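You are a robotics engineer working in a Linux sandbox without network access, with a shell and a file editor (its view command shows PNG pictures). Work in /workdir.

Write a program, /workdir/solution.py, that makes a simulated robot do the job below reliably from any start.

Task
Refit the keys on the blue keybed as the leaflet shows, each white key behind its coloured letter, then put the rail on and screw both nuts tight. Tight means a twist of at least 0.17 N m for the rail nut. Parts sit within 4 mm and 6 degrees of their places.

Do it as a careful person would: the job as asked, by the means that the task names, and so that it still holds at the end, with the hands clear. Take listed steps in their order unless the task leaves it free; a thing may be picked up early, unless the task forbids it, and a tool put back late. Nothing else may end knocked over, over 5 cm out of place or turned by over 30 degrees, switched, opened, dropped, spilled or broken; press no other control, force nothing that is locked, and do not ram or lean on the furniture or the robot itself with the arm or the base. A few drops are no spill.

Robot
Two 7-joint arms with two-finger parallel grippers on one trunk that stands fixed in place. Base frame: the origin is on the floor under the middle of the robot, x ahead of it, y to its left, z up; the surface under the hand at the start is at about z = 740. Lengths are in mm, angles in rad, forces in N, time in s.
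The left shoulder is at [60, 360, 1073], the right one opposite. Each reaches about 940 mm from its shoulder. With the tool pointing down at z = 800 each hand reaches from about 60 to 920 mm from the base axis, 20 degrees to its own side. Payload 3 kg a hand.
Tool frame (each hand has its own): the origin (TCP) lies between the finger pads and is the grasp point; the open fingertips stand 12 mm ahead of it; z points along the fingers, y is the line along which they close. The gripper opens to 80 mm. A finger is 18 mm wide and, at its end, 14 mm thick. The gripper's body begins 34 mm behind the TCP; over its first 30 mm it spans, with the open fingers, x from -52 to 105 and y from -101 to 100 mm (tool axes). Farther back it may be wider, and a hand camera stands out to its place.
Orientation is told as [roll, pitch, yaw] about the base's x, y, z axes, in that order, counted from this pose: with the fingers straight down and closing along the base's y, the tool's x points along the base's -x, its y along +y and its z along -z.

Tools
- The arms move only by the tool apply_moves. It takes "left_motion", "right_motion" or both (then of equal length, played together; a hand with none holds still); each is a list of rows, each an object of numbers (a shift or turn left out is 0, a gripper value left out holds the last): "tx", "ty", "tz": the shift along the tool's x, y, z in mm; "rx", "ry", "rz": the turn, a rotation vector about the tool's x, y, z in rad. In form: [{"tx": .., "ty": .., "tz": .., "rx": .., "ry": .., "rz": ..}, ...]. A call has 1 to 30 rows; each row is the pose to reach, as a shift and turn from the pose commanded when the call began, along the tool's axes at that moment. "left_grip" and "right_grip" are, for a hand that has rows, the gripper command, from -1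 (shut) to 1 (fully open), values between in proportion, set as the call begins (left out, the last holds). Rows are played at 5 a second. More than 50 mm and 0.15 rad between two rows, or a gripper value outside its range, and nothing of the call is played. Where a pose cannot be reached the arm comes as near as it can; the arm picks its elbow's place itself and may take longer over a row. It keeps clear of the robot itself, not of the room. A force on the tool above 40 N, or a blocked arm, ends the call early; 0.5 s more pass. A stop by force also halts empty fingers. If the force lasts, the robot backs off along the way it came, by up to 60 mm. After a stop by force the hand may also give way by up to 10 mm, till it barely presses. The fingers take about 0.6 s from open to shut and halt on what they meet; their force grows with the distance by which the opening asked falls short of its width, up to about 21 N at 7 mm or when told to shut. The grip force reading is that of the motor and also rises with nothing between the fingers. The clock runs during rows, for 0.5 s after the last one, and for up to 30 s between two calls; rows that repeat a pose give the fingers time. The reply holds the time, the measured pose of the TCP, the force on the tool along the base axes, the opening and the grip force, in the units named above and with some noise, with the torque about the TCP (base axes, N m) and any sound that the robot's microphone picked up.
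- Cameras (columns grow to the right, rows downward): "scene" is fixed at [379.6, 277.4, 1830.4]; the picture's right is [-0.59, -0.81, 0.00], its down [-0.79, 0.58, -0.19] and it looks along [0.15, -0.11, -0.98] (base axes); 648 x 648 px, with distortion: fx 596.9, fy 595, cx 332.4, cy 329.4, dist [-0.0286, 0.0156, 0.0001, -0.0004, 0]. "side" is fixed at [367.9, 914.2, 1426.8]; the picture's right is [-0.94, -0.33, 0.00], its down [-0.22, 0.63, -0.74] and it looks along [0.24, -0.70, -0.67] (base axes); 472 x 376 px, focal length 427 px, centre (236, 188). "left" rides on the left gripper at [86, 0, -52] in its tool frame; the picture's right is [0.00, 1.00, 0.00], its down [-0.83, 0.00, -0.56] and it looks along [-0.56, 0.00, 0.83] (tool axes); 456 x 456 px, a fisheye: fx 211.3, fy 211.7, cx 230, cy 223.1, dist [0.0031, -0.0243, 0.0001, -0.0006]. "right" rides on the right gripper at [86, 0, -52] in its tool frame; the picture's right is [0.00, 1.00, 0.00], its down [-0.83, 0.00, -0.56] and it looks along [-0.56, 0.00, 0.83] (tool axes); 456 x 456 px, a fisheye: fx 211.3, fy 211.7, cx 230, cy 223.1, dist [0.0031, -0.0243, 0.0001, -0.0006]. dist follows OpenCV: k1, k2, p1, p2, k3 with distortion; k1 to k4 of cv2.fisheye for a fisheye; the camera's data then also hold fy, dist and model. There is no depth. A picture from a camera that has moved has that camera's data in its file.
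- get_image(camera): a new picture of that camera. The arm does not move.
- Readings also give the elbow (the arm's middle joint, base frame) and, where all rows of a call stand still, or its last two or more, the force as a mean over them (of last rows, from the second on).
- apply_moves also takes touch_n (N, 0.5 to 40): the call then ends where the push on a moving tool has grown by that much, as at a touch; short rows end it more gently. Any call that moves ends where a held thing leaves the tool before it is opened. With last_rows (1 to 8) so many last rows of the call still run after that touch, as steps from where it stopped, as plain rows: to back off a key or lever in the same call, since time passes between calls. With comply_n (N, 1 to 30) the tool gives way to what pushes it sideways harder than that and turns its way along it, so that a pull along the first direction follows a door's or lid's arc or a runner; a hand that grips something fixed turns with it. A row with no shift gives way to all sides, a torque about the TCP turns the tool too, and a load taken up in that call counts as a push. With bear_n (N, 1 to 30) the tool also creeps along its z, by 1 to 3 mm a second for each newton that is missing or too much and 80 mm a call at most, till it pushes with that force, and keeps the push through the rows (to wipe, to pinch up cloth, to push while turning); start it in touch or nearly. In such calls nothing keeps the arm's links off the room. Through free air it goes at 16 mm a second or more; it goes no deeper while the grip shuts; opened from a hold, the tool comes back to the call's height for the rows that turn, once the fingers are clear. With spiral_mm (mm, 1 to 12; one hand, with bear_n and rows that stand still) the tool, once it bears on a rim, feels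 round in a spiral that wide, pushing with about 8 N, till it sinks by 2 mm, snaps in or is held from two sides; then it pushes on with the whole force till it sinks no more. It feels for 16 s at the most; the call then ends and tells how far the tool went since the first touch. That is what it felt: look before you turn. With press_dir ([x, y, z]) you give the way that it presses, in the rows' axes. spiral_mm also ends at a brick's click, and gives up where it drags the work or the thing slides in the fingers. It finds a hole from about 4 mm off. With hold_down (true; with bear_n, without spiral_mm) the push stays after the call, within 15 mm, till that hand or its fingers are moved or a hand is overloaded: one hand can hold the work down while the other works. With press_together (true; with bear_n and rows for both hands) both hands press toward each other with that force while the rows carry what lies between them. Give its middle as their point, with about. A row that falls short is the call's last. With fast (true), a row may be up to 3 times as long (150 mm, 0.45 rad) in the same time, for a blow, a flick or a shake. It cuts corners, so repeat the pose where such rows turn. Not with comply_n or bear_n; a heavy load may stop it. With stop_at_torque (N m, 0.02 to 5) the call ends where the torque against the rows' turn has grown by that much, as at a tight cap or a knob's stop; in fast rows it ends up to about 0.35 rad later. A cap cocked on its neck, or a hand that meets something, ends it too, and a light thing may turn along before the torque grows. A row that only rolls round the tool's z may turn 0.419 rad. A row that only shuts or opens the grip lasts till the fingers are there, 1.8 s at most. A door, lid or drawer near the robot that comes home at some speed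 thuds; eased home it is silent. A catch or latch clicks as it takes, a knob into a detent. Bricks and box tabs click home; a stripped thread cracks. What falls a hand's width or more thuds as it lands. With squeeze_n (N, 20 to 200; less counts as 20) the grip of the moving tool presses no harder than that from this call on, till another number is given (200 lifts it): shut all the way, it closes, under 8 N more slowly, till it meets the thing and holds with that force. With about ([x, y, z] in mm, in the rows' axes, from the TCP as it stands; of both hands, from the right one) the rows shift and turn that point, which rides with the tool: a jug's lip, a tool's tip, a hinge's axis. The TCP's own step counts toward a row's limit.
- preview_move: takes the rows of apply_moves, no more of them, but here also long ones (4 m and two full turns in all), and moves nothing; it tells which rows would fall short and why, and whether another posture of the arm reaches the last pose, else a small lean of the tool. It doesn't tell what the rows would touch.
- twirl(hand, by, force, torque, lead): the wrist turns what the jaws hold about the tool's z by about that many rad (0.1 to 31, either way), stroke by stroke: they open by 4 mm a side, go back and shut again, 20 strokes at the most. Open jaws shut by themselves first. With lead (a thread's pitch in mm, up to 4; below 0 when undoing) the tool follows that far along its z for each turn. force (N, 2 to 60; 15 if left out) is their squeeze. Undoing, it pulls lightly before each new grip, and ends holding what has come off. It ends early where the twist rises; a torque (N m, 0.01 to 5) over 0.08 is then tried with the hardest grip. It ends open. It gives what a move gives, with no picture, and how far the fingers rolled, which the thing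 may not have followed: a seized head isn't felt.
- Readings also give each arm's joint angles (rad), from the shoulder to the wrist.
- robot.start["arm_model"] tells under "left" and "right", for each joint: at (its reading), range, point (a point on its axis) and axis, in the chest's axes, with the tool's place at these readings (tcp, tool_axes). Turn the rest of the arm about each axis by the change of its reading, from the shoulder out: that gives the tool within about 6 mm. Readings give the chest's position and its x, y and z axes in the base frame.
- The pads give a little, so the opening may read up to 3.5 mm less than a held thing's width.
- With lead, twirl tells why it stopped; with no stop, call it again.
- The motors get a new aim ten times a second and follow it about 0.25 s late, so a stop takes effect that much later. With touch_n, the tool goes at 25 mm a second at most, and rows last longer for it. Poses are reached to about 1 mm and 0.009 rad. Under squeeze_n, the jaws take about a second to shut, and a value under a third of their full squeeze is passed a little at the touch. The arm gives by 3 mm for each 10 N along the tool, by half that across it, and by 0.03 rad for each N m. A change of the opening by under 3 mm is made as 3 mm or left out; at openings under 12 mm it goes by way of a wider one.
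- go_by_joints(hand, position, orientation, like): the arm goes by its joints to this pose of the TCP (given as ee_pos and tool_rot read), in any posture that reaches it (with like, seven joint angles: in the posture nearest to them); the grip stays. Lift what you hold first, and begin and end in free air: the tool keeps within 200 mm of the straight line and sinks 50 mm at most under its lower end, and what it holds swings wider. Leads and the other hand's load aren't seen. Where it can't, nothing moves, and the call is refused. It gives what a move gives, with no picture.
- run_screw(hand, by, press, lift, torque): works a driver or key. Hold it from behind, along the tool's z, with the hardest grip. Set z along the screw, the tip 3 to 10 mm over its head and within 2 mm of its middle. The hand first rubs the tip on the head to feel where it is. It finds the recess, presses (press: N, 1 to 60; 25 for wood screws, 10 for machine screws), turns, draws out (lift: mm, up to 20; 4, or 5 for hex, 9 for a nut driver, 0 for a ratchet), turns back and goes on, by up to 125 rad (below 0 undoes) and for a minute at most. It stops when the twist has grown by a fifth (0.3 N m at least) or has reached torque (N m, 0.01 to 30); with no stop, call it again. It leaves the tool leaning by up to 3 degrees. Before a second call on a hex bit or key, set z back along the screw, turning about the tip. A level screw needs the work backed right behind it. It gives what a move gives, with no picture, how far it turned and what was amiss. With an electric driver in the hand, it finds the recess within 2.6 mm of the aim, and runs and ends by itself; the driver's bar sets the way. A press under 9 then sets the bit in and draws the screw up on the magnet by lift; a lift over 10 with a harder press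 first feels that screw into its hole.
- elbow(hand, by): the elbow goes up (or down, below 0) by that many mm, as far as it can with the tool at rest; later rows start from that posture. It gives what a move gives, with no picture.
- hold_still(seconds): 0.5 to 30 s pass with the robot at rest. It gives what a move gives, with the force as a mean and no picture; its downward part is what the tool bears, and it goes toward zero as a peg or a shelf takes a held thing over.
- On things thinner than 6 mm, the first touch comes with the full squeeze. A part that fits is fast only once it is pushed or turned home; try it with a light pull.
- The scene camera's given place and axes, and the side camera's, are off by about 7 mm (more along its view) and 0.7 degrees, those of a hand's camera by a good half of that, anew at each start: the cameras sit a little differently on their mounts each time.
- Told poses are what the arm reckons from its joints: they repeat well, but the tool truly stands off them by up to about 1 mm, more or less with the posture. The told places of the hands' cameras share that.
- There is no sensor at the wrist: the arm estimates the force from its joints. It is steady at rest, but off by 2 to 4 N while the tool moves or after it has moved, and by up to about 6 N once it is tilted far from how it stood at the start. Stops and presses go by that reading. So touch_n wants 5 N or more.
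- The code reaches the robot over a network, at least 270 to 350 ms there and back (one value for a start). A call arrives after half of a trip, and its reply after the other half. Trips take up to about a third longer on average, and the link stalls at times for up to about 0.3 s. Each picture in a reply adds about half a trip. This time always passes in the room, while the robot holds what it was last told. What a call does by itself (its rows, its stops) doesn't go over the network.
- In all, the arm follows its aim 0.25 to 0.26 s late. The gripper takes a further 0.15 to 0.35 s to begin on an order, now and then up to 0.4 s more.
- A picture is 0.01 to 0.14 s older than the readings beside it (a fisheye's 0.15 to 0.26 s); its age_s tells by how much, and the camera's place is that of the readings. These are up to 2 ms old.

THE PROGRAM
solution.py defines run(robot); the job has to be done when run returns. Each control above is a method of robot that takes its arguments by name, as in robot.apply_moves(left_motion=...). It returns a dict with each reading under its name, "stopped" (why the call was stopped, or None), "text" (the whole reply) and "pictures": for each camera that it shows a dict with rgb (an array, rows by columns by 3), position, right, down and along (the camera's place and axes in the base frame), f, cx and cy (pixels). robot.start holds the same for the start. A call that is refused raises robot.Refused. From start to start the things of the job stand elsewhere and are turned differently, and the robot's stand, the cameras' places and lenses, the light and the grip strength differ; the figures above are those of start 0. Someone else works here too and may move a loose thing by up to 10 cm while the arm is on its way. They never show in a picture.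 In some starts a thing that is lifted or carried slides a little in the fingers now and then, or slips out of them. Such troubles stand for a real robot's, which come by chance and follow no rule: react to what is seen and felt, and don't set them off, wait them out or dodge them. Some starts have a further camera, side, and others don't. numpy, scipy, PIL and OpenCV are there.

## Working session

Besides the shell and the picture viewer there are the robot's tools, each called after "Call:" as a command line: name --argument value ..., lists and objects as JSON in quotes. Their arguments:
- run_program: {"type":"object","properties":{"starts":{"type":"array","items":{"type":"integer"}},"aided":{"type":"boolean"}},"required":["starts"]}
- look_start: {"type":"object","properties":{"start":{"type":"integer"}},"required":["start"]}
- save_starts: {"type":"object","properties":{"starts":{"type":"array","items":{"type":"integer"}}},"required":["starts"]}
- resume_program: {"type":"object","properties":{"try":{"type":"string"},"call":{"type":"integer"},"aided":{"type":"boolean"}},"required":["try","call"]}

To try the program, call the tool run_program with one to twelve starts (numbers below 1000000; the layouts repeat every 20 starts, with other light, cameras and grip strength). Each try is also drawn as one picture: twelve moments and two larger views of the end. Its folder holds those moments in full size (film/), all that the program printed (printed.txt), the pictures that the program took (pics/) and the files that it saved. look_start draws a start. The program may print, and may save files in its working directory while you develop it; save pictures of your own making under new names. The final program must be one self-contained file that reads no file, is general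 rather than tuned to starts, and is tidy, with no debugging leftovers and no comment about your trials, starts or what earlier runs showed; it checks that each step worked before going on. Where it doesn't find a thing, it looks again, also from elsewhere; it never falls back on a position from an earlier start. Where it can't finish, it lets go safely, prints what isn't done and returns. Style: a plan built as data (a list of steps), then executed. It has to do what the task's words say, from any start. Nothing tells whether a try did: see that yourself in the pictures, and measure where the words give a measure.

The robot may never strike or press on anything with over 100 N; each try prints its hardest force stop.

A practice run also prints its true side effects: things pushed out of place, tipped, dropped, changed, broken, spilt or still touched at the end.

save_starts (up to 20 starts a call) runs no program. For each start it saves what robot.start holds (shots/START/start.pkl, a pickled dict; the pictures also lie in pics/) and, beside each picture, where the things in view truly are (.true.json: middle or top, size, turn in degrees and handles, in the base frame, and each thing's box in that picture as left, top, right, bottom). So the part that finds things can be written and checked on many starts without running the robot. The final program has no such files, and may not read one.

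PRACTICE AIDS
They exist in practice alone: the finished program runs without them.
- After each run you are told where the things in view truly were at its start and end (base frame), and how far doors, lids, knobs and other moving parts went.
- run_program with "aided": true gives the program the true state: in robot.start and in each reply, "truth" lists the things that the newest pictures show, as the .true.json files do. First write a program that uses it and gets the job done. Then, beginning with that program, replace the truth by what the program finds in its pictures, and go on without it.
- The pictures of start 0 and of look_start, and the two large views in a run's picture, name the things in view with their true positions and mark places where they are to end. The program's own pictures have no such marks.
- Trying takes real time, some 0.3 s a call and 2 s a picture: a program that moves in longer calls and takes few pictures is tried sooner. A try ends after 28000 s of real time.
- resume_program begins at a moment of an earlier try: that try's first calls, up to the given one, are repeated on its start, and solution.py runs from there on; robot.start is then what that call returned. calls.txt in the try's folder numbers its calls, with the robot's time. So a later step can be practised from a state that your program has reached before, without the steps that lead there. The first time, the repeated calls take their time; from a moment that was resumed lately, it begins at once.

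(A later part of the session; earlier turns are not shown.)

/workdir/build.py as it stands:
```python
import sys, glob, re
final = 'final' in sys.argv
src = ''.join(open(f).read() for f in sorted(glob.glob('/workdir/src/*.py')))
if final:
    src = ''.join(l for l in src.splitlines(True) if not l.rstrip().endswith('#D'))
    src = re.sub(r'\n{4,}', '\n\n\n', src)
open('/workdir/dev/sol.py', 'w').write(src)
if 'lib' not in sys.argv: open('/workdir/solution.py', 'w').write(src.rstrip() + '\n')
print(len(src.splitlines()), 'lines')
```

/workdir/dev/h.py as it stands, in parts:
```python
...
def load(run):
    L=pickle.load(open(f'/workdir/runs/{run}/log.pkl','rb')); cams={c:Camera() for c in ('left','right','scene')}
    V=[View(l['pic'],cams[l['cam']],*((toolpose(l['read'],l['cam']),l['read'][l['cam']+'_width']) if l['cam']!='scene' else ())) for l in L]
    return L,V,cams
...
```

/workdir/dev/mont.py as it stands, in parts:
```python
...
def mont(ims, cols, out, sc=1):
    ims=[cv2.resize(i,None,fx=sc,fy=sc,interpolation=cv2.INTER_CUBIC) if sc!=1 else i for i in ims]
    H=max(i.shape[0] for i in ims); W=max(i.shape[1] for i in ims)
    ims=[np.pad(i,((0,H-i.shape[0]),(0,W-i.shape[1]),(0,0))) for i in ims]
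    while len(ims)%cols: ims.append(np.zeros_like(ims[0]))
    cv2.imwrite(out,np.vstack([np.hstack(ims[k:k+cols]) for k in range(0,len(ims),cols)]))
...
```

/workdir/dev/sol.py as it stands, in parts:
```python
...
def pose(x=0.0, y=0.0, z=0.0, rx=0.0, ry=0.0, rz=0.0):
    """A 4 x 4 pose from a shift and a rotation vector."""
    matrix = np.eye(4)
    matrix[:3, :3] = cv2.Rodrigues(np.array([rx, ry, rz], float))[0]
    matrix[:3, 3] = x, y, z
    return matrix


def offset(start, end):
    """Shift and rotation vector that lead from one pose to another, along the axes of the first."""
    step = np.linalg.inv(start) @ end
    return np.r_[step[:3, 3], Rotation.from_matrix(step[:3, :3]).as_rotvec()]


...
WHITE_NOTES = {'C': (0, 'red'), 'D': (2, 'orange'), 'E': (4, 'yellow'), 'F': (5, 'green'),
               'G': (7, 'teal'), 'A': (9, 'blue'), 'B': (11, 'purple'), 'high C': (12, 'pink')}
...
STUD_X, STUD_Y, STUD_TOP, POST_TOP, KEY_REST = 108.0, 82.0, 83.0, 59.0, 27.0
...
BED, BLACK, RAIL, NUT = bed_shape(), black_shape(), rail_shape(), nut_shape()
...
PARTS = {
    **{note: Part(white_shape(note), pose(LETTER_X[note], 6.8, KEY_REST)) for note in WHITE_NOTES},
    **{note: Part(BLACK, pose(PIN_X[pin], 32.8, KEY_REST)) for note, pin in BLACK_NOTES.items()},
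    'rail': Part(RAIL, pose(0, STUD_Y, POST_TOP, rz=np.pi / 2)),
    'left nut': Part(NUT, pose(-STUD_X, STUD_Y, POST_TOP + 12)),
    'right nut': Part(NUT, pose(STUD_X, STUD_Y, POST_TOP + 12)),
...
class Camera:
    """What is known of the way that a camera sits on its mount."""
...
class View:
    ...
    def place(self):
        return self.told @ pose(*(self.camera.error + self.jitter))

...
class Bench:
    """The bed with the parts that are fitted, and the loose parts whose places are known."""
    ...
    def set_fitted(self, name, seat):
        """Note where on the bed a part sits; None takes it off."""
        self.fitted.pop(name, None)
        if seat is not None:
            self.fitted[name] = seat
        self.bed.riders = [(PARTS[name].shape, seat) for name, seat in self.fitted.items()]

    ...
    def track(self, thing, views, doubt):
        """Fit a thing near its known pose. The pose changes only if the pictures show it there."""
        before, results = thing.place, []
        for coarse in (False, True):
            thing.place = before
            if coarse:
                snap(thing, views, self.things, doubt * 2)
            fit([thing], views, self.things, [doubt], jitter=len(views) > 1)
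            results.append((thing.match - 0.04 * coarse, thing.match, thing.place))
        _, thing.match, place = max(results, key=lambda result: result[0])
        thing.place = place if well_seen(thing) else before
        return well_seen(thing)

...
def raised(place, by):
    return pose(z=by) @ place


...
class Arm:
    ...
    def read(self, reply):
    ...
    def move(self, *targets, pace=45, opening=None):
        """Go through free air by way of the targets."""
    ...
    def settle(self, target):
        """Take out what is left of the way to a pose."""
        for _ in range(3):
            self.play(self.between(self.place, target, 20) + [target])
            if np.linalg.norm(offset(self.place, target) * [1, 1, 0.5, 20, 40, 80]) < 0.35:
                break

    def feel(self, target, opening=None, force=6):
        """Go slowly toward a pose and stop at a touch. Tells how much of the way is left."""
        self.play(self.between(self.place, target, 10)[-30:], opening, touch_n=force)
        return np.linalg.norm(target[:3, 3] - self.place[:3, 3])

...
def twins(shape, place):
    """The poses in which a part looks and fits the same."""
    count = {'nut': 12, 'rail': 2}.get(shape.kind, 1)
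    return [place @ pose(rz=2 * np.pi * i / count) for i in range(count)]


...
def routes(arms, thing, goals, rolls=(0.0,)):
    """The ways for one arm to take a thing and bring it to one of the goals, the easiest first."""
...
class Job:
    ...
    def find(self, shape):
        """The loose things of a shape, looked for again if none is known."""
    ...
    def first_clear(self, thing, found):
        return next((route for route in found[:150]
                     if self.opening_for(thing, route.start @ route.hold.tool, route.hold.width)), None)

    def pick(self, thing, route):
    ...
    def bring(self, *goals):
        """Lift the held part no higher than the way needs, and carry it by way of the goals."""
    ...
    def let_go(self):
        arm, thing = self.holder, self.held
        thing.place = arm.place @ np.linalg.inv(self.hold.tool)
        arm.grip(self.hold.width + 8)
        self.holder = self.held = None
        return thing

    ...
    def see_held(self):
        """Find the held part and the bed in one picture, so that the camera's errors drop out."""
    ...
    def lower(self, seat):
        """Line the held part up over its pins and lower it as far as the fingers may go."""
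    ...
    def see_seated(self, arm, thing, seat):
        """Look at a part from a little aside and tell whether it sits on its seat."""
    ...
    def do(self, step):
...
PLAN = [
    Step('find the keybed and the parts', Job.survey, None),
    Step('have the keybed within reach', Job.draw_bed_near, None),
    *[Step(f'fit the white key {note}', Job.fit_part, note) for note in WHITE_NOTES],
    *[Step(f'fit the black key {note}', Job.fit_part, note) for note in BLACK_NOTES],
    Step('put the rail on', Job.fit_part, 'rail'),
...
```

```bash
cd /workdir && ls runs/ && cut -c1-220 runs/008_start6/printed.txt | sed -n 1,140p; cat dev/h.py; cat dev/mont.py
```

```text
002_start7
003_start19
004_start19
005_start19
006_start0
006_start1
006_start13
006_start14
006_start17
006_start7
007_start4
008_start6
find the keybed and the parts 0 0
bed [625.7  60.6 738. ] 0.8
found white [(569, -226, 748, 0.98), (561, -259, 748, 0.58), (557, -186, 747, 0.56), (423, -225, 748, 0.63)]
found white [(569, 373, 746, 0.92), (541, 373, 746, 0.31), (540, -276, 748, 0.21), (541, -365, 747, 0.25)]
found white [(569, 232, 747, 0.92), (502, 303, 743, 0.48), (551, 281, 747, 0.49), (423, 233, 749, 0.58)]
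found white [(569, -368, 748, 0.99), (555, -287, 747, 0.24), (668, 228, 747, 0.26)]
found white [(569, 468, 746, 0.97), (486, 396, 745, 0.55), (423, 469, 745, 0.64), (513, 397, 747, 0.5)]
found white [(569, -133, 748, 0.98), (488, -205, 748, 0.54), (511, -203, 746, 0.51), (557, -172, 748, 0.58)]
found white [(569, -273, 748, 0.99), (563, -243, 749, 0.56), (558, -311, 748, 0.56), (569, 326, 746, 0.29)]
found white [(569, 326, 746, 0.93), (510, 396, 742, 0.49), (569, -274, 748, 0.36), (524, 394, 745, 0.51)]
found black [(596, 279, 747, 0.64), (596, 279, 747, 0.86), (595, -180, 747, 0.61), (595, -180, 748, 0.87), (596, 420, 746, 0.59), (596, 421, 746, 0.93), (595, -321, 747, 0.63), (595, -321, 747, 0.94), (714, 288, 735, 0.2
found rail [(730, 350, 755, 0.84), (402, -407, 744, 0.37), (402, 506, 741, 0.31), (399, -519, 750, 0.03)]
found nut [(729, -311, 746, 0.68), (734, -373, 747, 0.62), (890, 515, 744, 0.0)]
survey [625.8  60.5 738.5] -1.563 [array([ 1.437, -1.84 ,  0.84 , -0.007,  0.   ,  0.   ]), array([-1.051,  2.073,  3.071,  0.001, -0.002, -0.01 ])] missing []
have the keybed within reach 0 56
fit the white key C 0 56
  pick left moved [ 0.462 -0.497 -0.744 -0.001  0.     0.001] match 0.97 hold [  4.7  -14.   -23.5    0.     0.    -1.57] spare 36
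  held [-0.066  0.756 -0.063  0.005  0.001 -0.001] 0.93 bed [-0.331  0.281 -0.125 -0.     0.     0.001] 0.86
  held [ 0.028 -0.168 -0.493 -0.002  0.001 -0.003] 0.88 bed [ 0.05  -0.146  0.145 -0.001  0.    -0.   ] 0.85
  down: rise 9.3 left 0.4 miss [0.4 0.4 0.7] F [1.7, -1.0, -0.2]
  seated True 0.97 [-0.072 -0.514 -0.079  0.006 -0.006  0.003] miss [0.4 0.7 0.7] bed 0.83
fit the white key D 0 112
  pick left moved [-0.181  0.46   0.145  0.001 -0.    -0.001] match 0.97 hold [  0.    10.   -23.5    0.     0.    -1.57] spare 210
  held [ 0.026  0.173 -0.063 -0.     0.    -0.004] 0.91 bed [-0.349  0.047  0.007 -0.    -0.     0.001] 0.82
  held [0.211 0.375 0.168 0.003 0.002 0.001] 0.94 bed [ 0.133  0.051 -0.104  0.    -0.    -0.001] 0.86
  down: rise 10.0 left 0.4 miss [0.3 0.2 1. ] F [-1.1, 0.4, -1.3]
  seated True 0.96 [ 0.044 -0.179 -0.01   0.006 -0.004  0.003] miss [0.3 0.3 0.6] bed 0.83
fit the white key E 0 139
  pick left moved [ 0.133  0.236 -0.536  0.    -0.    -0.001] match 0.97 hold [ -4.7   10.   -23.5    0.     0.    -1.57] spare 183
  held [ 0.211 -0.016  0.408  0.001  0.001 -0.003] 0.9 bed [-0.023  0.215  0.132 -0.001 -0.     0.001] 0.82
  held [ 0.294 -0.1   -0.391 -0.     0.002 -0.001] 0.9 bed [ 0.246  0.127 -0.108 -0.     0.     0.   ] 0.85
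  down: rise 10.6 left 0.6 miss [0.7 0.2 1.2] F [-0.9, -0.6, -1.7]
  seated True 0.97 [-0.059  0.507 -0.117  0.005 -0.01  -0.005] miss [0.7 0.6 0.7] bed 0.8
fit the white key F 0 164
  pick right moved [-0.364  0.232 -0.017 -0.001 -0.     0.001] match 0.97 hold [  5.04  10.   -23.5    0.     0.    -1.57] spare 207
  held [-1.023  0.306  0.463  0.004 -0.007  0.001] 0.89 bed [-0.74   0.083  0.646 -0.001 -0.    -0.001] 0.75
  held [ 0.368 -0.254 -0.226 -0.001  0.003  0.   ] 0.92 bed [ 0.101  0.033 -0.094 -0.001 -0.     0.   ] 0.78
  down: rise 10.3 left 0.3 miss [0.6 0.7 0.4] F [1.2, -1.0, 1.8]
  seated True 0.97 [ 0.173 -0.302 -0.384  0.009 -0.014 -0.008] miss [0.9 0.6 1.4] bed 0.84
fit the white key G 0 195
  pick left moved [0.005 0.463 0.416 0.001 0.    0.   ] match 0.97 hold [  1.68  10.   -23.5    0.     0.    -1.57] spare 229
  held [-0.006  0.143  0.079  0.001  0.    -0.002] 0.84 bed [ 0.383  0.225 -0.549  0.001  0.001  0.002] 0.8
  held [-0.383 -0.017 -0.209  0.001 -0.003 -0.001] 0.9 bed [-0.361 -0.04   0.028  0.     0.001  0.001] 0.83
  down: rise 10.3 left 0.6 miss [0.6 0.3 0.7] F [-0.8, -0.7, -2.2]
  seated True 0.96 [0.015 0.477 0.046 0.007 0.003 0.003] miss [0.3 0.5 0.7] bed 0.85
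fit the white key A 0 227
  pick left moved [ 0.564 -0.264 -0.261  0.     0.     0.   ] match 0.97 hold [ -1.68  10.   -23.5    0.     0.    -1.57] spare 83
  held [ 0.253  0.703 -0.008  0.002  0.001 -0.005] 0.85 bed [-0.419  0.043 -0.053  0.    -0.     0.002] 0.85
  held [ 0.061  0.091 -0.318 -0.001  0.    -0.001] 0.89 bed [-0.644  0.27   0.222  0.     0.001  0.   ] 0.84
  down: rise 10.1 left 0.1 miss [1.  0.2 1. ] F [-1.3, -1.5, -2.4]
  seated True 0.96 [0.201 0.549 0.132 0.008 0.007 0.001] miss [0.4 0.6 0.9] bed 0.85
fit the white key B 0 252
  pick right moved [-0.123  0.259 -0.261  0.     0.     0.   ] match 0.97 hold [ -5.04  10.   -23.5    0.     0.    -1.57] spare 224
  held [-0.872  0.046  0.736  0.003 -0.008  0.002] 0.9 bed [-0.998  0.007  1.173 -0.001 -0.001 -0.001] 0.73
  held [ 0.138  0.132  0.029  0.001  0.    -0.001] 0.93 bed [ 0.113  0.121  0.303 -0.001 -0.     0.   ] 0.75
  down: rise 10.3 left 1.1 miss [0.2 1.  0.9] F [-0.8, -0.3, 1.8]
  seated True 0.97 [ 0.001 -0.702 -0.006  0.01   0.009 -0.003] miss [0.4 0.9 1. ] bed 0.83
fit the white key high C 0 284
  pick left moved [-0.356  0.524 -0.119 -0.    -0.    -0.   ] match 0.97 hold [  0.    10.   -23.5    0.     0.    -1.57] spare 201
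  held [-0.242 -0.226  0.016  0.001 -0.002 -0.002] 0.88 bed [ 0.387 -0.082 -0.189  0.     0.     0.001] 0.76
  STOP left [643.8 -20.1 808.5] stopped in row 2 (left hand): the force on the tool changed by as much as was asked; the commanded pose now lies on the row's line, as far along as the tool got [0.5, -0.7, -2.7]
  held [0.286 0.153 0.368 0.004 0.002 0.001] 0.87 bed [ 0.294  0.031  0.162 -0.     0.     0.001] 0.79
  down: rise 9.8 left 9.5 miss [ 0.2  0.3 10.4] F [0.5, -0.7, -2.7]
  held [-0.324  0.209 -0.386  0.    -0.002 -0.   ] 0.86 bed [-0.292  0.173 -0.356  0.    -0.    -0.   ] 0.8
  held [-0.27  -0.057 -0.116 -0.    -0.002 -0.001] 0.88 bed [-0.012 -0.033  0.006  0.    -0.    -0.001] 0.77
  held [-0.059 -0.067  0.153 -0.    -0.     0.001] 0.88 bed [-0.079 -0.006  0.317 -0.     0.     0.002] 0.75
  down: rise 9.7 left 0.8 miss [0.6 0.3 0.5] F [-0.8, -0.7, -1.8]
  seated True 0.95 [ 0.346 -0.248  0.188  0.009  0.018  0.001] miss [0.7 0.4 1.2] bed 0.85
fit the black key C sharp 0 325
  pick left moved [-0.354 -0.189 -0.123 -0.001  0.001 -0.   ] match 0.73 hold [  0.     3.   -34.1    0.     0.    -1.57] spare 193
  held [ 0.325  0.911  0.314  0.006  0.002 -0.001] 0.66 bed [ 0.247 -0.307  0.086  0.     0.001 -0.003] 0.85
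  held [-0.179 -0.185 -0.329 -0.004 -0.002  0.001] 0.7 bed [0.087 0.099 0.007 0.    0.001 0.   ] 0.86
  held [ 0.469 -0.227  0.721 -0.003  0.002  0.002] 0.68 bed [-0.245  0.185  0.247 -0.001  0.001  0.   ] 0.87
  down: rise 10.3 left 1.0 miss [0.5 0.3 0.5] F [1.3, 0.9, -2.9]
  seated True 0.68 [-0.421 -0.647  1.009 -0.006 -0.004  0.003] miss [0.7 0.7 1.4] bed 0.87
fit the black key D sharp 0 355
  pick left moved [ 0.143  0.163  0.289  0.     0.002 -0.003] match 0.77 hold [  0.     3.   -34.1    0.     0.    -1.57] spare 219
  held [ 0.173 -0.124  0.241  0.007  0.001 -0.003] 0.7 bed [-0.269 -0.103  0.12  -0.    -0.    -0.   ] 0.87
  held [-0.159 -0.659  0.566  0.009 -0.003 -0.001] 0.64 bed [-0.269 -0.161 -0.233  0.     0.003 -0.001] 0.85
  down: rise 10.8 left 1.0 miss [0.9 0.1 1.6] F [0.0, -0.5, -2.0]
  seated True 0.65 [-0.153 -0.893  1.382  0.003  0.005  0.001] miss [0.2 1.  1.6] bed 0.85
fit the black key F sharp 0 383
  pick left moved [ 0.6   -0.485 -0.211 -0.001  0.001  0.   ] match 0.83 hold [  0.     3.   -34.1    0.     0.    -1.57] spare 38
  held [-0.254  1.074 -0.026  0.005 -0.003  0.001] 0.74 bed [-0.055 -0.23  -0.013 -0.001 -0.001  0.   ] 0.84
  held [-0.553 -0.013  0.117  0.    -0.006 -0.001] 0.57 bed [-0.185 -0.032  0.278 -0.001 -0.    -0.   ] 0.83
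  down: rise 9.6 left 0.8 miss [0.6 0.3 1.1] F [-0.8, -0.9, -2.1]
  seated True 0.7 [-0.282  0.77   0.078 -0.008 -0.     0.002] miss [0.4 1.  0.6] bed 0.83
fit the black key G sharp 0 409
  pick right moved [-0.223  0.171 -0.081 -0.001  0.001  0.001] match 0.77 hold [  0.     3.   -34.1    0.     0.    -1.57] spare 215
  held [-0.226 -4.006  0.049  0.049  0.003 -0.004] 0.7 bed [-0.702  0.027  0.603 -0.001 -0.001 -0.001] 0.81
  held [-0.001  3.365  0.531 -0.039 -0.002  0.001] 0.75 bed [ 0.094 -0.189  0.093 -0.    -0.     0.001] 0.84
  held [-0.043  0.907 -0.097 -0.004 -0.002  0.001] 0.69 bed [-0.027  0.228 -0.065 -0.    -0.     0.   ] 0.82
  held [-0.175 10.757 -3.807 -0.026  0.003  0.001] 0.64 bed [ 0.149  0.32  -0.014 -0.     0.    -0.001] 0.83
  down: rise 10.1 left 0.3 miss [ 0.6 11.   5.2] F [-1.1, -2.2, 1.7]
  held [ 0.079 -5.154  1.597  0.018  0.001 -0.003] 0.63 bed [-0.208 -0.537 -0.049 -0.    -0.     0.001] 0.81
  held [-0.139 -0.395  0.114  0.003 -0.001 -0.001] 0.71 bed [ 0.096  0.201  0.05   0.001 -0.     0.   ] 0.81
  STOP right [657.7  38.3 819.4] stopped in row 2 (right hand): the force on the tool changed by as much as was asked; the commanded pose now lies on the row's line, as far along as the tool got [0.2, -1.2, 2.7]
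  held [-0.061  0.344 -0.663 -0.005 -0.001  0.001] 0.67 bed [ 0.001  0.125  0.006 -0.     0.    -0.   ] 0.77
  down: rise 8.1 left 9.7 miss [0.5 1.2 9.2] F [0.2, -1.2, 2.7]
  held [ 0.493 -0.05   0.028 -0.006  0.001 -0.001] 0.71 bed [ 0.141  0.11  -0.233  0.    -0.     0.   ] 0.82
  held [ 0.342 -0.488 -0.046  0.004  0.001  0.   ] 0.69 bed [ 0.382 -0.429  0.065  0.    -0.    -0.   ] 0.8
  STOP right [657.   39.  819.6] stopped in row 3 (right hand): the force on the tool changed by as much as was asked; the commanded pose now lies on the row's line, as far along as the tool got [0.3, 0.1, 2.1]
  held [-0.549  0.286  0.156 -0.01  -0.005  0.   ] 0.68 bed [-0.418  0.307  0.078 -0.     0.    -0.   ] 0.76
  down: rise 7.5 left 9.9 miss [ 0.7  0.7 10.7] F [0.3, 0.1, 2.1]
  held [-0.126 -0.401  0.65  -0.004 -0.001  0.002] 0.69 bed [-0.092 -0.062 -0.013  0.     0.     0.001] 0.83
  held [-0.025 -0.043 -0.052  0.001  0.    -0.001] 0.69 bed [-0.027 -0.132  0.136 -0.    -0.     0.   ] 0.79
  STOP right [656.7  39.  819.5] stopped in row 2 (right hand): the force on the tool changed by as much as was asked; the commanded pose now lies on the row's line, as far along as the tool got [-0.3, -0.5, 2.7]
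  held [ 0.203  0.633 -0.966  0.001  0.002 -0.002] 0.69 bed [ 0.13   0.42  -0.159 -0.     0.    -0.001] 0.78
  down: rise 8.5 left 9.6 miss [0.8 0.5 8.9] F [-0.3, -0.5, 2.7]
fit the black key G sharp: the part does not go onto its pins
fit the black key G sharp 1 488
  STOP right [ 592.4 -321.4  782.1] stopped in row 4 (right hand): the force on the tool changed by as much as was asked; the commanded pose now lies on the row's line, as far along as the tool got [-0.2, -0.7, 3.0]
  pick right moved [ 0.945 -5.672  2.063 -0.005 -0.01   0.015] match 0.75 hold [  0.     3.   -34.1    0.     0.    -1.57] spare 216
  held [-0.988  0.303 -0.428  0.014 -0.006 -0.003] 0.68 bed [-0.124 -0.495  0.068 -0.    -0.    -0.   ] 0.83
  held [-0.498  5.013 -1.33  -0.014  0.027 -0.003] 0.77 bed [ 0.059  0.101  0.205 -0.001  0.001  0.   ] 0.84
  down: rise 9.4 left 0.2 miss [0.8 5.4 2. ] F [0.1, -0.3, 2.2]
  seated True 0.69 [ 0.308 -0.933  0.578  0.011 -0.005 -0.005] miss [0.6 1.3 1.3] bed 0.84
fit the black key A sharp 0 524
  pick right moved [-0.162  0.663  0.144  0.     0.     0.005] match 0.78 hold [  0.     3.   -34.1    0.     0.    -1.57] spare 76
  held [ 0.384 -0.952  1.078 -0.01   0.001  0.   ] 0.69 bed [-0.246  0.041  0.119 -0.     0.    -0.   ] 0.77
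  held [-0.265 -0.003  0.196 -0.004 -0.004  0.001] 0.68 bed [-0.062  0.051  0.12  -0.    -0.     0.   ] 0.79
  held [ 0.139 -1.925  0.572  0.001  0.001 -0.   ] 0.7 bed [-0.132 -0.172  0.071 -0.     0.    -0.   ] 0.84
  down: rise 11.2 left 0.6 miss [0.3 1.5 1.1] F [-0.4, -0.5, 1.6]
  seated True 0.68 [-1.664 -3.224  7.111 -0.065 -0.029 -0.031] miss [ 4.3  3.6 11.4] bed 0.82
fit the black key A sharp: the part does not sit on its seat
fit the black key A sharp 1 554
  look again [657.299  12.253 778.285]
found black [(408, 11, 737, 0.34), (410, 14, 743, 0.32), (799, -61, 737, 0.17), (806, -60, 732, 0.13)]
  look again None
found black [(715, 294, 741, 0.15), (710, 297, 739, 0.14), (845, -40, 749, 0.28), (866, -42, 759, 0.56), (296, -99, 736, 0.19), (307, -100, 734, 0.18), (710, 397, 737, 0.25), (708, 393, 740, 0.2)]
  relay at [ 652.166 -143.109  747.981] 1.57
fit the black key A sharp: the right arm cannot reach its aim
fit the black key A sharp 2 640
  look again [865.562 -42.165 759.476]
found black []
  look again None
found black [(708, 292, 738, 0.2), (717, 295, 741, 0.25), (856, -36, 740, 0.25), (868, -41, 758, 0.6), (291, -99, 738, 0.21), (297, -99, 735, 0.18), (709, 395, 736, 0.24), (710, 392, 738, 0.22)]
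  relay at [ 653.617 -142.854  748.16 ] 1.57
fit the black key A sharp: the right arm cannot reach its aim
fit the black key A sharp 3 726
import sys, pickle, time, json, glob
sys.path.insert(0,'/workdir/dev')
from sol import *
from mont import mont
np.set_printoptions(precision=3,suppress=True,linewidth=170)
R0=np.diag([-1.,1,-1,1])
def toolpose(r,h):
    T=np.eye(4); T[:3,:3]=Rotation.from_euler('xyz',r[h+'_tool_rot']).as_matrix(); T[:3,3]=r[h+'_ee_pos']; return T@R0
def load(run):
    L=pickle.load(open(f'/workdir/runs/{run}/log.pkl','rb')); cams={c:Camera() for c in ('left','right','scene')}
    V=[View(l['pic'],cams[l['cam']],*((toolpose(l['read'],l['cam']),l['read'][l['cam']+'_width']) if l['cam']!='scene' else ())) for l in L]
    return L,V,cams
SH={p:PARTS[n].shape for n,(_,p) in WHITE_NOTES.items()}; SH.update(black=BLACK,bed=BED,rail=RAIL,nut=NUT); NAME={v:k for k,v in SH.items()}
def truth_things(tr):
    out={}
    for t in tr:
        n=t['name']; k='bed' if 'keybed' in n else 'rail' if n=='key rail' else 'nut' if 'nut' in n else n.split()[0]
        if k not in SH: continue
        th=Thing(SH[k],pose(*t['centre'][:2],t['foot_top_z'][0],0,0,np.radians(t['yaw']+(90 if k=='rail' else 0)))); th.name=k
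        out[(k,tuple(t['centre']))]=th
    return list(out.values())
def draw(v,things,others=(),sc=2,reach=1.5,gain=1):
    im=cv2.resize(np.clip(255*(v.rgb[:,:,::-1]/255)**(1/gain),0,255).astype(np.uint8),None,fx=sc,fy=sc,interpolation=cv2.INTER_CUBIC)
    for t in things:
        m=v.marks(t,list(things)+list(others))
        if not len(m.points): continue
        f,s=v.find_edges(m,reach)
        for p,q,w,k in zip(m.pixels,f,s,m.scale):
            ok=w>.5 and np.linalg.norm(p-q)<k
            cv2.circle(im,tuple(np.round(((p+.5)*sc-.5)*4).astype(int)),5,(0,255,0) if ok else (0,255,255) if w>.5 else (0,0,255),-1,cv2.LINE_AA,2)
    return im
import pickle, sys, cv2, numpy as np
def mont(ims, cols, out, sc=1):
    ims=[cv2.resize(i,None,fx=sc,fy=sc,interpolation=cv2.INTER_CUBIC) if sc!=1 else i for i in ims]
    H=max(i.shape[0] for i in ims); W=max(i.shape[1] for i in ims)
    ims=[np.pad(i,((0,H-i.shape[0]),(0,W-i.shape[1]),(0,0))) for i in ims]
    while len(ims)%cols: ims.append(np.zeros_like(ims[0]))
    cv2.imwrite(out,np.vstack([np.hstack(ims[k:k+cols]) for k in range(0,len(ims),cols)]))
if __name__=='__main__':
    L=pickle.load(open(sys.argv[1],'rb'))
    idx=eval(sys.argv[2]); ims=[]
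    for i in idx:
        im=np.ascontiguousarray(L[i]['pic']['rgb'][:,:,::-1]); cv2.putText(im,f"{i} {L[i]['tag']}",(5,20),0,.6,(0,255,255),1); ims.append(im)
    mont(ims,int(sys.argv[3]),'v/a.png',float(sys.argv[4]))
```

```bash
cd /workdir && ls runs/008_start6 runs/008_start6/pics | head -60; sed -n 1,40p runs/008_start6/calls.txt | cut -c1-200; cat runs/008_start6/pics/*_left.json | head -c 700
```

```text
runs/008_start6:
calls.txt
film
film.png
pics
printed.txt
solution.py

runs/008_start6/pics:
000_left.json
000_left.png
000_right.json
000_right.png
000_scene.json
000_scene.png
000_side.json
000_side.png
004_scene.json
004_scene.png
007_right.json
007_right.png
009_right.json
009_right.png
012_right.json
012_right.png
014_right.json
014_right.png
017_right.json
017_right.png
019_right.json
019_right.png
023_left.json
023_left.png
026_left.json
026_left.png
028_left.json
028_left.png
031_left.json
031_left.png
033_left.json
033_left.png
036_left.json
036_left.png
039_left.json
039_left.png
045_left.json
045_left.png
052_left.json
052_left.png
057_left.json
057_left.png
059_left.json
059_left.png
065_left.json
065_left.png
071_left.json
071_left.png
076_left.json
076_left.png
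078_left.json
1 3.5 s apply_moves
2 6.4 s apply_moves
3 6.8 s get_image
4 14.8 s apply_moves
5 15.1 s get_image
6 18.4 s apply_moves
7 18.8 s get_image
8 22.1 s apply_moves
9 22.5 s get_image
10 24.6 s apply_moves
11 25.0 s get_image
12 28.5 s apply_moves
13 28.9 s get_image
14 31.6 s apply_moves
15 32.0 s get_image
16 36.6 s apply_moves
17 38.9 s apply_moves
18 39.3 s get_image
19 42.6 s apply_moves
20 43.0 s get_image
21 46.3 s apply_moves
22 46.7 s get_image
23 49.0 s apply_moves
24 49.4 s get_image
25 52.9 s apply_moves
26 53.3 s get_image
27 56.0 s apply_moves
28 56.4 s get_image
29 89.0 s apply_moves
30 89.4 s get_image
31 91.2 s apply_moves
32 93.5 s apply_moves
33 95.0 s apply_moves
34 99.8 s apply_moves
35 100.2 s get_image
36 102.0 s apply_moves
37 103.3 s apply_moves
38 104.6 s apply_moves
39 106.2 s apply_moves
40 106.6 s get_image
{"position": [476.9, 133.7, 1143.2], "right": [-0.0015, 1.0, -0.0018], "down": [0.8273, 0.0023, 0.5617], "along": [0.5617, -0.0006, -0.8273], "f": 211.3, "cx": 230.0, "cy": 223.1, "fy": 211.7, "dist": [0.0031, -0.0243, 0.0001, -0.0006], "model": "fisheye", "age_s": 0.158}{"position": [522.7, 466.3, 981.4], "right": [-0.0003, 1.0, 0.0002], "down": [0.8279, 0.0002, 0.5608], "along": [0.5608, 0.0003, -0.8279], "f": 211.3, "cx": 230.0, "cy": 223.1, "fy": 211.7, "dist": [0.0031, -0.0243, 0.0001, -0.0006], "model": "fisheye", "age_s": 0.163}{"position": [564.2, 269.9, 948.9], "right": [-0.8718, 0.3439, 0.3488], "down": [0.4861, 0.6945, 0.5305], "along": [-0.0598, 0.6321, -0.7726], "f": 211.3, "cx"
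```

```bash
cd /workdir && python3 - <<'E'
import json,glob
for f in sorted(glob.glob('runs/008_start6/pics/*.json'))[60:105]:
    j=json.load(open(f)); print(f.split('/')[-1], j['position'])
E
```

```text
238_left.json [569.6, 64.8, 906.4]
240_left.json [512.0, -180.0, 906.7]
246_left.json [575.2, 63.0, 880.4]
251_left.json [574.4, 64.0, 861.3]
255_left.json [570.9, 23.6, 906.8]
260_right.json [512.3, -320.5, 905.2]
265_right.json [577.0, 37.5, 878.8]
269_right.json [583.5, 37.9, 884.0]
274_right.json [577.3, 37.4, 880.5]
279_right.json [576.0, 37.1, 861.7]
281_right.json [575.6, 37.9, 884.3]
285_right.json [569.8, 38.6, 881.6]
291_right.json [571.1, 38.1, 871.2]
293_right.json [570.7, 37.5, 890.4]
295_right.json [568.8, 36.8, 880.5]
300_right.json [570.2, 38.2, 870.7]
302_right.json [569.5, 37.4, 890.9]
306_right.json [569.2, 37.9, 880.1]
312_right.json [569.6, 37.7, 869.9]
319_right.json [512.0, -319.6, 906.6]
324_right.json [577.2, 39.1, 880.2]
330_right.json [576.3, 37.7, 862.5]
334_right.json [569.4, 79.3, 906.9]
336_right.json [728.9, -277.4, 904.9]
342_right.json [576.1, 9.8, 881.5]
346_right.json [576.8, 11.2, 878.8]
349_right.json [576.5, 10.9, 862.0]
353_right.json [569.7, 52.1, 905.5]
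355_right.json [567.3, 125.5, 961.0]
357_right.json [566.6, -100.7, 960.2]
359_right.json [501.1, 13.3, 990.6]
361_right.json [519.2, -358.1, 981.0]
364_right.json [559.4, -160.7, 948.7]
366_right.json [519.2, -207.4, 982.0]
368_right.json [507.8, -68.2, 1001.7]
370_right.json [559.8, -126.5, 949.0]
372_right.json [489.0, 21.4, 951.4]
375_left.json [518.1, 482.2, 982.2]
377_left.json [560.7, 284.9, 948.7]
379_left.json [518.4, 331.8, 981.8]
382_left.json [508.1, 191.1, 1001.6]
384_left.json [559.4, 249.5, 948.0]
386_left.json [488.8, 103.1, 951.5]
388_left.json [585.6, -15.4, 1000.4]
401_right.json [677.8, 24.8, 960.1]
```

```bash
cd /workdir && python3 build.py lib && cat > dev/t16.py <<'E'
from h import *
def view8(n,cam,opening,run='008_start6'):
    f=f'/workdir/runs/{run}/pics/{n:03d}_{cam}'
    j=json.load(open(f+'.json')); j['rgb']=cv2.imread(f+'.png')[:,:,::-1]
    c=Camera(); c.error=np.array({'left':[ 1.437, -1.84 ,  0.84 , -0.007,  0.   ,  0.   ],'right':[-1.051,  2.073,  3.071,  0.001, -0.002, -0.01 ]}[cam])
    v=View(j,c)
    tool=v.told@np.linalg.inv(pose(86,0,-52,-.468,-.468,1.519))
    return View(j,c,tool,opening)
if __name__=='__main__':
    ims=[]
    for n,op in ((260,80),(265,10),(279,10),(353,80)):
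        v=view8(n,'right',op)
        ims.append(cv2.resize(np.clip(255*(v.rgb[:,:,::-1]/255)**(1/1.4),0,255).astype(np.uint8),None,fx=2,fy=2,interpolation=cv2.INTER_CUBIC))
    mont(ims,2,'/workdir/v/a.png')
E
cd dev && python3 t16.py
```

```text
1223 lines
```

View /workdir/v/a.png

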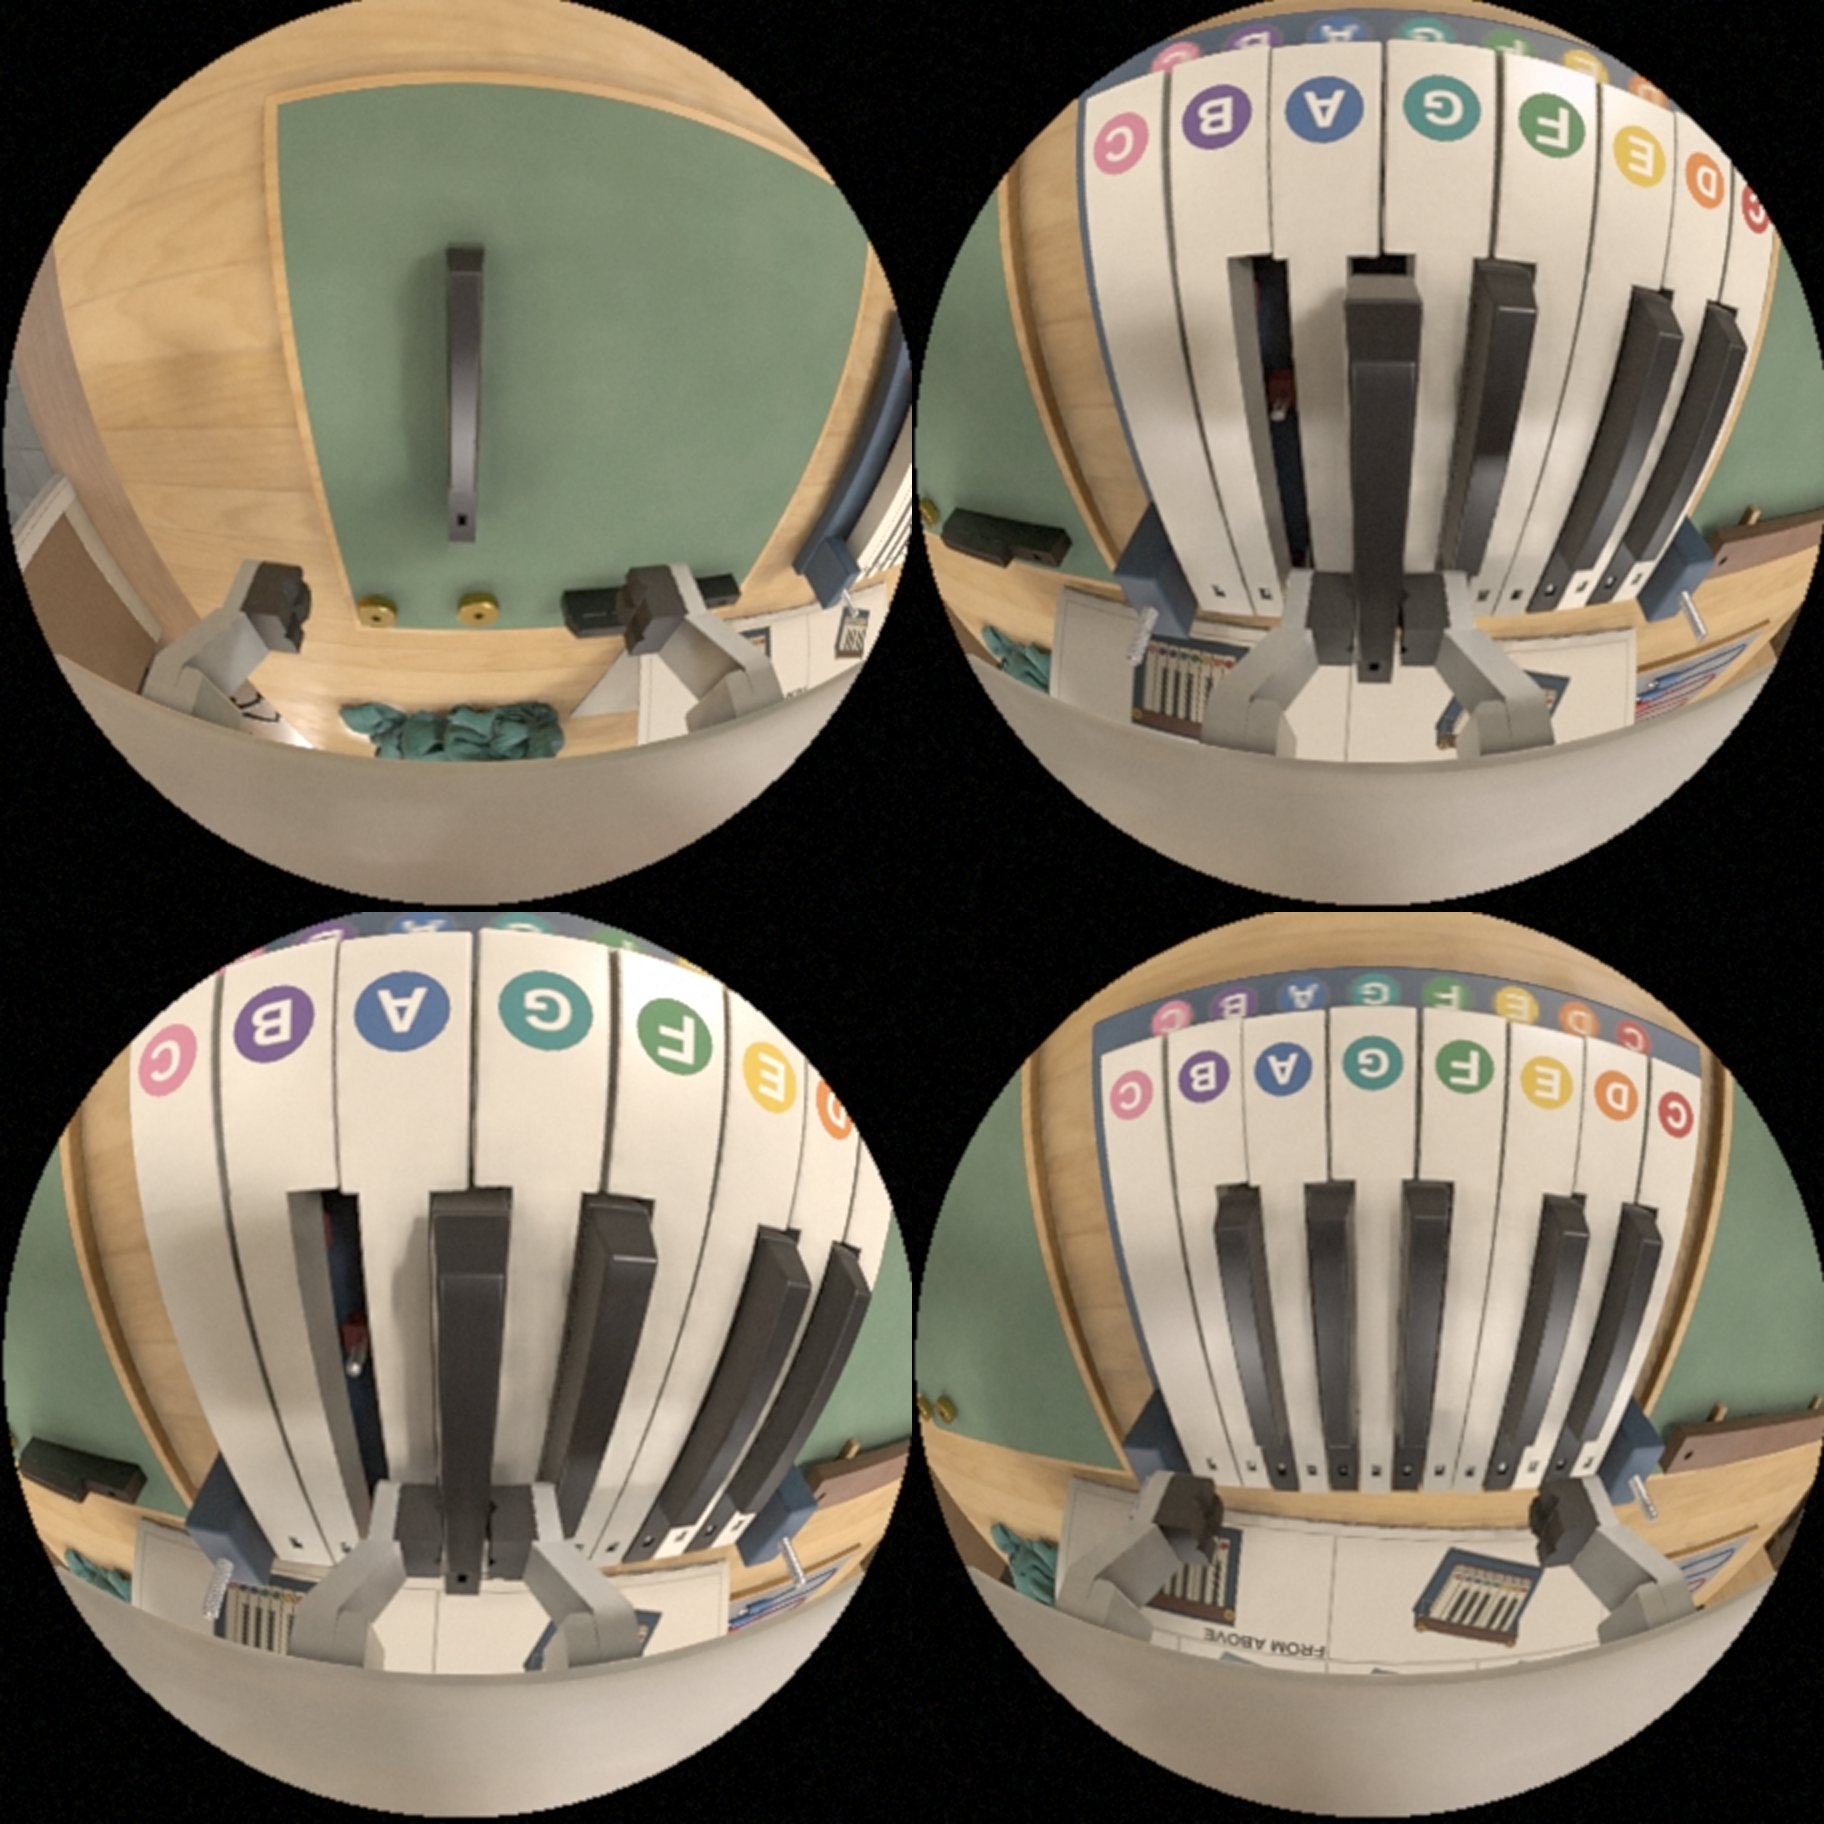

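```bash
cd /workdir && ls -la --time-style=full-iso runs/006_start*/printed.txt runs/006_start*/pics/000_scene.png runs/008_start6/printed.txt runs/008_start6/pics/000_scene.png; tail -3 runs/006_start0/calls.txt; cat dev/xlib.py | head -80; nproc; free -g
```

```text
-rw-r--r-- 1 agent agent 570742 1970-01-01 00:00:00.000000000 +0000 runs/006_start0/pics/000_scene.png
-rw-r--r-- 1 agent agent      0 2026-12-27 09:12:01.822507439 +0000 runs/006_start0/printed.txt
-rw-r--r-- 1 agent agent 608772 1970-01-01 00:00:00.000000000 +0000 runs/006_start1/pics/000_scene.png
-rw-r--r-- 1 agent agent      0 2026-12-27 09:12:42.897214077 +0000 runs/006_start1/printed.txt
-rw-r--r-- 1 agent agent 692468 1970-01-01 00:00:00.000000000 +0000 runs/006_start13/pics/000_scene.png
-rw-r--r-- 1 agent agent      0 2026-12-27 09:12:00.264603817 +0000 runs/006_start13/printed.txt
-rw-r--r-- 1 agent agent 751308 1970-01-01 00:00:00.000000000 +0000 runs/006_start14/pics/000_scene.png
-rw-r--r-- 1 agent agent      0 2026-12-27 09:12:01.060176553 +0000 runs/006_start14/printed.txt
-rw-r--r-- 1 agent agent 693670 1970-01-01 00:00:00.000000000 +0000 runs/006_start17/pics/000_scene.png
-rw-r--r-- 1 agent agent      0 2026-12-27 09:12:00.709212060 +0000 runs/006_start17/printed.txt
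-rw-r--r-- 1 agent agent 582212 1970-01-01 00:00:00.000000000 +0000 runs/006_start7/pics/000_scene.png
-rw-r--r-- 1 agent agent      0 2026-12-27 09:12:45.439741483 +0000 runs/006_start7/printed.txt
-rw-r--r-- 1 agent agent 659923 1970-01-01 00:00:00.000000000 +0000 runs/008_start6/pics/000_scene.png
-rw-r--r-- 1 agent agent  14346 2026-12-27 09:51:01.085380107 +0000 runs/008_start6/printed.txt
26 45.1 s get_image
27 47.9 s apply_moves
28 48.2 s get_image
import numpy as np, pickle, time
from scipy.spatial.transform import Rotation as Rot
R0 = np.diag([-1., 1., -1.])
def rpy(r, p, y): return Rot.from_euler('xyz', [r, p, y]).as_matrix() @ R0
class X:
    def __init__(s, robot):
        s.r = robot; s.last = robot.start; s.log = []
        s.cmd = {h: s.pose(h) for h in ('left', 'right')}
    def pose(s, h):
        return np.array(s.last[h + '_ee_pos'], float), rpy(*s.last[h + '_tool_rot'])
    def go(s, h, p, R, step=40, grip=None, hold=0, **kw):
        p0, Ra = s.cmd[h]; p = np.array(p, float)
        d = Ra.T @ (p - p0); w = Rot.from_matrix(Ra.T @ R).as_rotvec()
        n = int(max(1, np.ceil(np.linalg.norm(d) / step), np.ceil(np.linalg.norm(w) / .13)))
        rows = [dict(zip(('tx', 'ty', 'tz', 'rx', 'ry', 'rz'), map(float, np.r_[d, w] * (i + 1) / n))) for i in range(n)]
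        rows += [rows[-1]] * hold
        a = {h + '_motion': rows}
        if grip is not None: a[h + '_grip'] = grip
        t = time.time()
        s.last = s.r.apply_moves(**a, **kw)
        s.cmd[h] = (p, R)
        q, Q = s.pose(h)
        if s.last['stopped']: s.cmd[h] = (q, Q)
        print(h, 'go', p.round(1), 'err', (q - p).round(1), (Rot.from_matrix(Q @ R.T).as_rotvec()).round(3), 'F', s.last[h + '_force'], 'w', s.last[h + '_width'], s.last[h+'_finger_force'], s.last['stopped'], list(s.last.get('pictures', {})), 't', s.last['clock'], round(time.time() - t, 1))
        return s.last
    def pic(s, c, tag=''):
        t = time.time()
        r = s.r.get_image(camera=c)
        s.log.append(dict(tag=tag, cam=c, pic=r['pictures'][c], read={k: v for k, v in s.last.items() if k != 'pictures'}, truth=r.get('truth'), reply={k: v for k, v in r.items() if k != 'pictures'}))
        return r
    def save(s): pickle.dump(s.log, open('log.pkl', 'wb'))
2
               total        used        free      shared  buff/cache   available
Mem:               3           0           3           0           0           3
Swap:              0           0           0
```

```bash
cd /workdir && cat > dev/recorder.py <<'E'


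# ---- development only: record what the program saw and believed
import pickle as _pickle, time as _time
_LOG = dict(views=[], tracks=[], notes=[])
_SHN = {PARTS[n].shape: (p if n in WHITE_NOTES else PARTS[n].shape.kind) for n in PARTS for p in [WHITE_NOTES.get(n, (0, 0))[1]]}
_SHN[BED] = 'bed'
def _dump(t): return (_SHN[t.shape], t.place.copy(), [(_SHN[s], p.copy()) for s, p in t.riders], t.match)
class _Robot:
    def __init__(s, robot): s.r, s.start, s.Refused, s.n, s.truth = robot, robot.start, robot.Refused, 0, None
    def __getattr__(s, k): return getattr(s.r, k)
    def get_image(s, camera):
        r = s.r.get_image(camera=camera); s.n += 1; s.truth = r.get('truth'); _LOG['robot'] = (s.n, s.truth, r.get('clock')); return r
_view_init = View.__init__
def _init(self, picture, camera, tool=None, opening=0.0):
    _view_init(self, picture, camera, tool, opening)
    self.index = len(_LOG['views']); n, truth, clock = _LOG.get('robot', (0, None, 0))
    _LOG['views'].append(dict(n=n, truth=truth, clock=clock, tool=tool, opening=opening, error=camera.error.copy(), step=_LOG.get('step')))
View.__init__ = _init
_track = Bench.track
def _tr(self, thing, views, doubt, *a, **k):
    import sys
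    case = dict(by=sys._getframe(1).f_code.co_name, step=_LOG.get('step'), thing=_dump(thing), others=[_dump(t) for t in self.things if t is not thing], views=[v.index for v in views], doubt=doubt, errors=[v.camera.error.copy() for v in views])
    ok = _track(self, thing, views, doubt, *a, **k)
    case.update(ok=ok, after=_dump(thing)); _LOG['tracks'].append(case)
    return ok
Bench.track = _tr
_do = Job.do
def _d(self, step):
    _LOG['step'] = step.title
    return _do(self, step)
Job.do = _d
_run = run
def run(robot):
    t = _time.time(); c = _time.process_time()
    try: _run(_Robot(robot))
    finally:
        print('real', round(_time.time() - t), 'cpu', round(_time.process_time() - c))
        _pickle.dump(_LOG, open('rec.pkl', 'wb'))
E
cat > build.py <<'E'
import sys, glob, re
final = 'final' in sys.argv
src = ''.join(open(f).read() for f in sorted(glob.glob('/workdir/src/*.py')))
if final:
    src = ''.join(l for l in src.splitlines(True) if not l.rstrip().endswith('#D'))
    src = re.sub(r'\n{4,}', '\n\n\n', src)
open('/workdir/dev/sol.py', 'w').write(src)
for extra in sys.argv[1:]:
    if extra.endswith('.py'): src += open(extra).read()
if not final: src += open('/workdir/dev/recorder.py').read()
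if 'lib' not in sys.argv: open('/workdir/solution.py', 'w').write(src.rstrip() + '\n')
print(len(src.splitlines()), 'lines')
E
cat > dev/x_capture.py <<'E'

def run(robot):
    np.set_printoptions(precision=2, suppress=True, linewidth=200)
    job = Job(robot); job.do(PLAN[0]); bench = job.bench
    k = int(abs(robot.start['left_ee_pos'][0]) * 10) % 2
    for name in ('D', 'F sharp', 'rail', 'left nut'):
        _LOG['step'] = name
        shape, seat = PARTS[name]
        seats = twins(shape, bench.bed.place @ seat)
        ch = [(t, job.first_clear(t, routes(job.arms, t, seats))) for t in job.find(shape)]
        ch = [c for c in ch if c[1]]
        if not ch: print('no route', name); continue
        thing, route = min(ch, key=lambda c: c[1].cost)
        seat = np.linalg.inv(bench.bed.place) @ route.goal
        job.pick(thing, route); arm = route.arm; kind = shape.kind
        clear = STUD_TOP + 7 - seat[2, 3] if kind in ('rail', 'nut') else 28
        hover = raised(seat, clear)
        job.bring(bench.bed.place @ hover)
        rise = {'rail': 10, 'nut': 6}.get(kind, 8)
        offs = [(0, 0), (.7, 0), (-.7, 0), (1.4, 0), (-1.4, 0), (2.2, 0), (-2.2, 0), (0, 1.5), (0, -1.5), (0, 2.5), (0, -2.5), (0, 3.5), (0, -3.5)]
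        for dx, dy in offs:
            try:
                for _ in range(2):
                    job.see_held(); arm.settle(bench.bed.place @ pose(dx, dy) @ hover @ job.hold.tool)
                goal = pose(dx, dy) @ raised(seat, rise)
                left = arm.feel(bench.bed.place @ goal @ job.hold.tool)
                F = arm.reply[arm.name + '_force']; T = arm.reply[arm.name + '_torque']
                job.see_held()
                print('TRY', name, dx, dy, 'left', round(left, 1), 'F', F, T, 'at', offset(bench.bed.place @ seat, job.held.place))
                arm.move(raised(arm.place, clear - rise - left))
            except Trouble as t:
                print('trouble', t)
        try:
            job.lower(seat); job.let_go()
            job.see_seated(arm, thing, raised(seat, 6 * (kind == 'nut')))
            bench.set_fitted(name, np.linalg.inv(bench.bed.place) @ thing.place)
        except Trouble as t:
            print('trouble', t); return
    job.do(PLAN[-2])
E
python3 - <<'E'
import re
p='/workdir/src/d_bench.py'; s=open(p).read()
s=s.replace("thing.match - 0.04 * coarse","thing.match - 0.1 * coarse")
open(p,'w').write(s)
E
python3 build.py dev/x_capture.py
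```

```text
1301 lines
```

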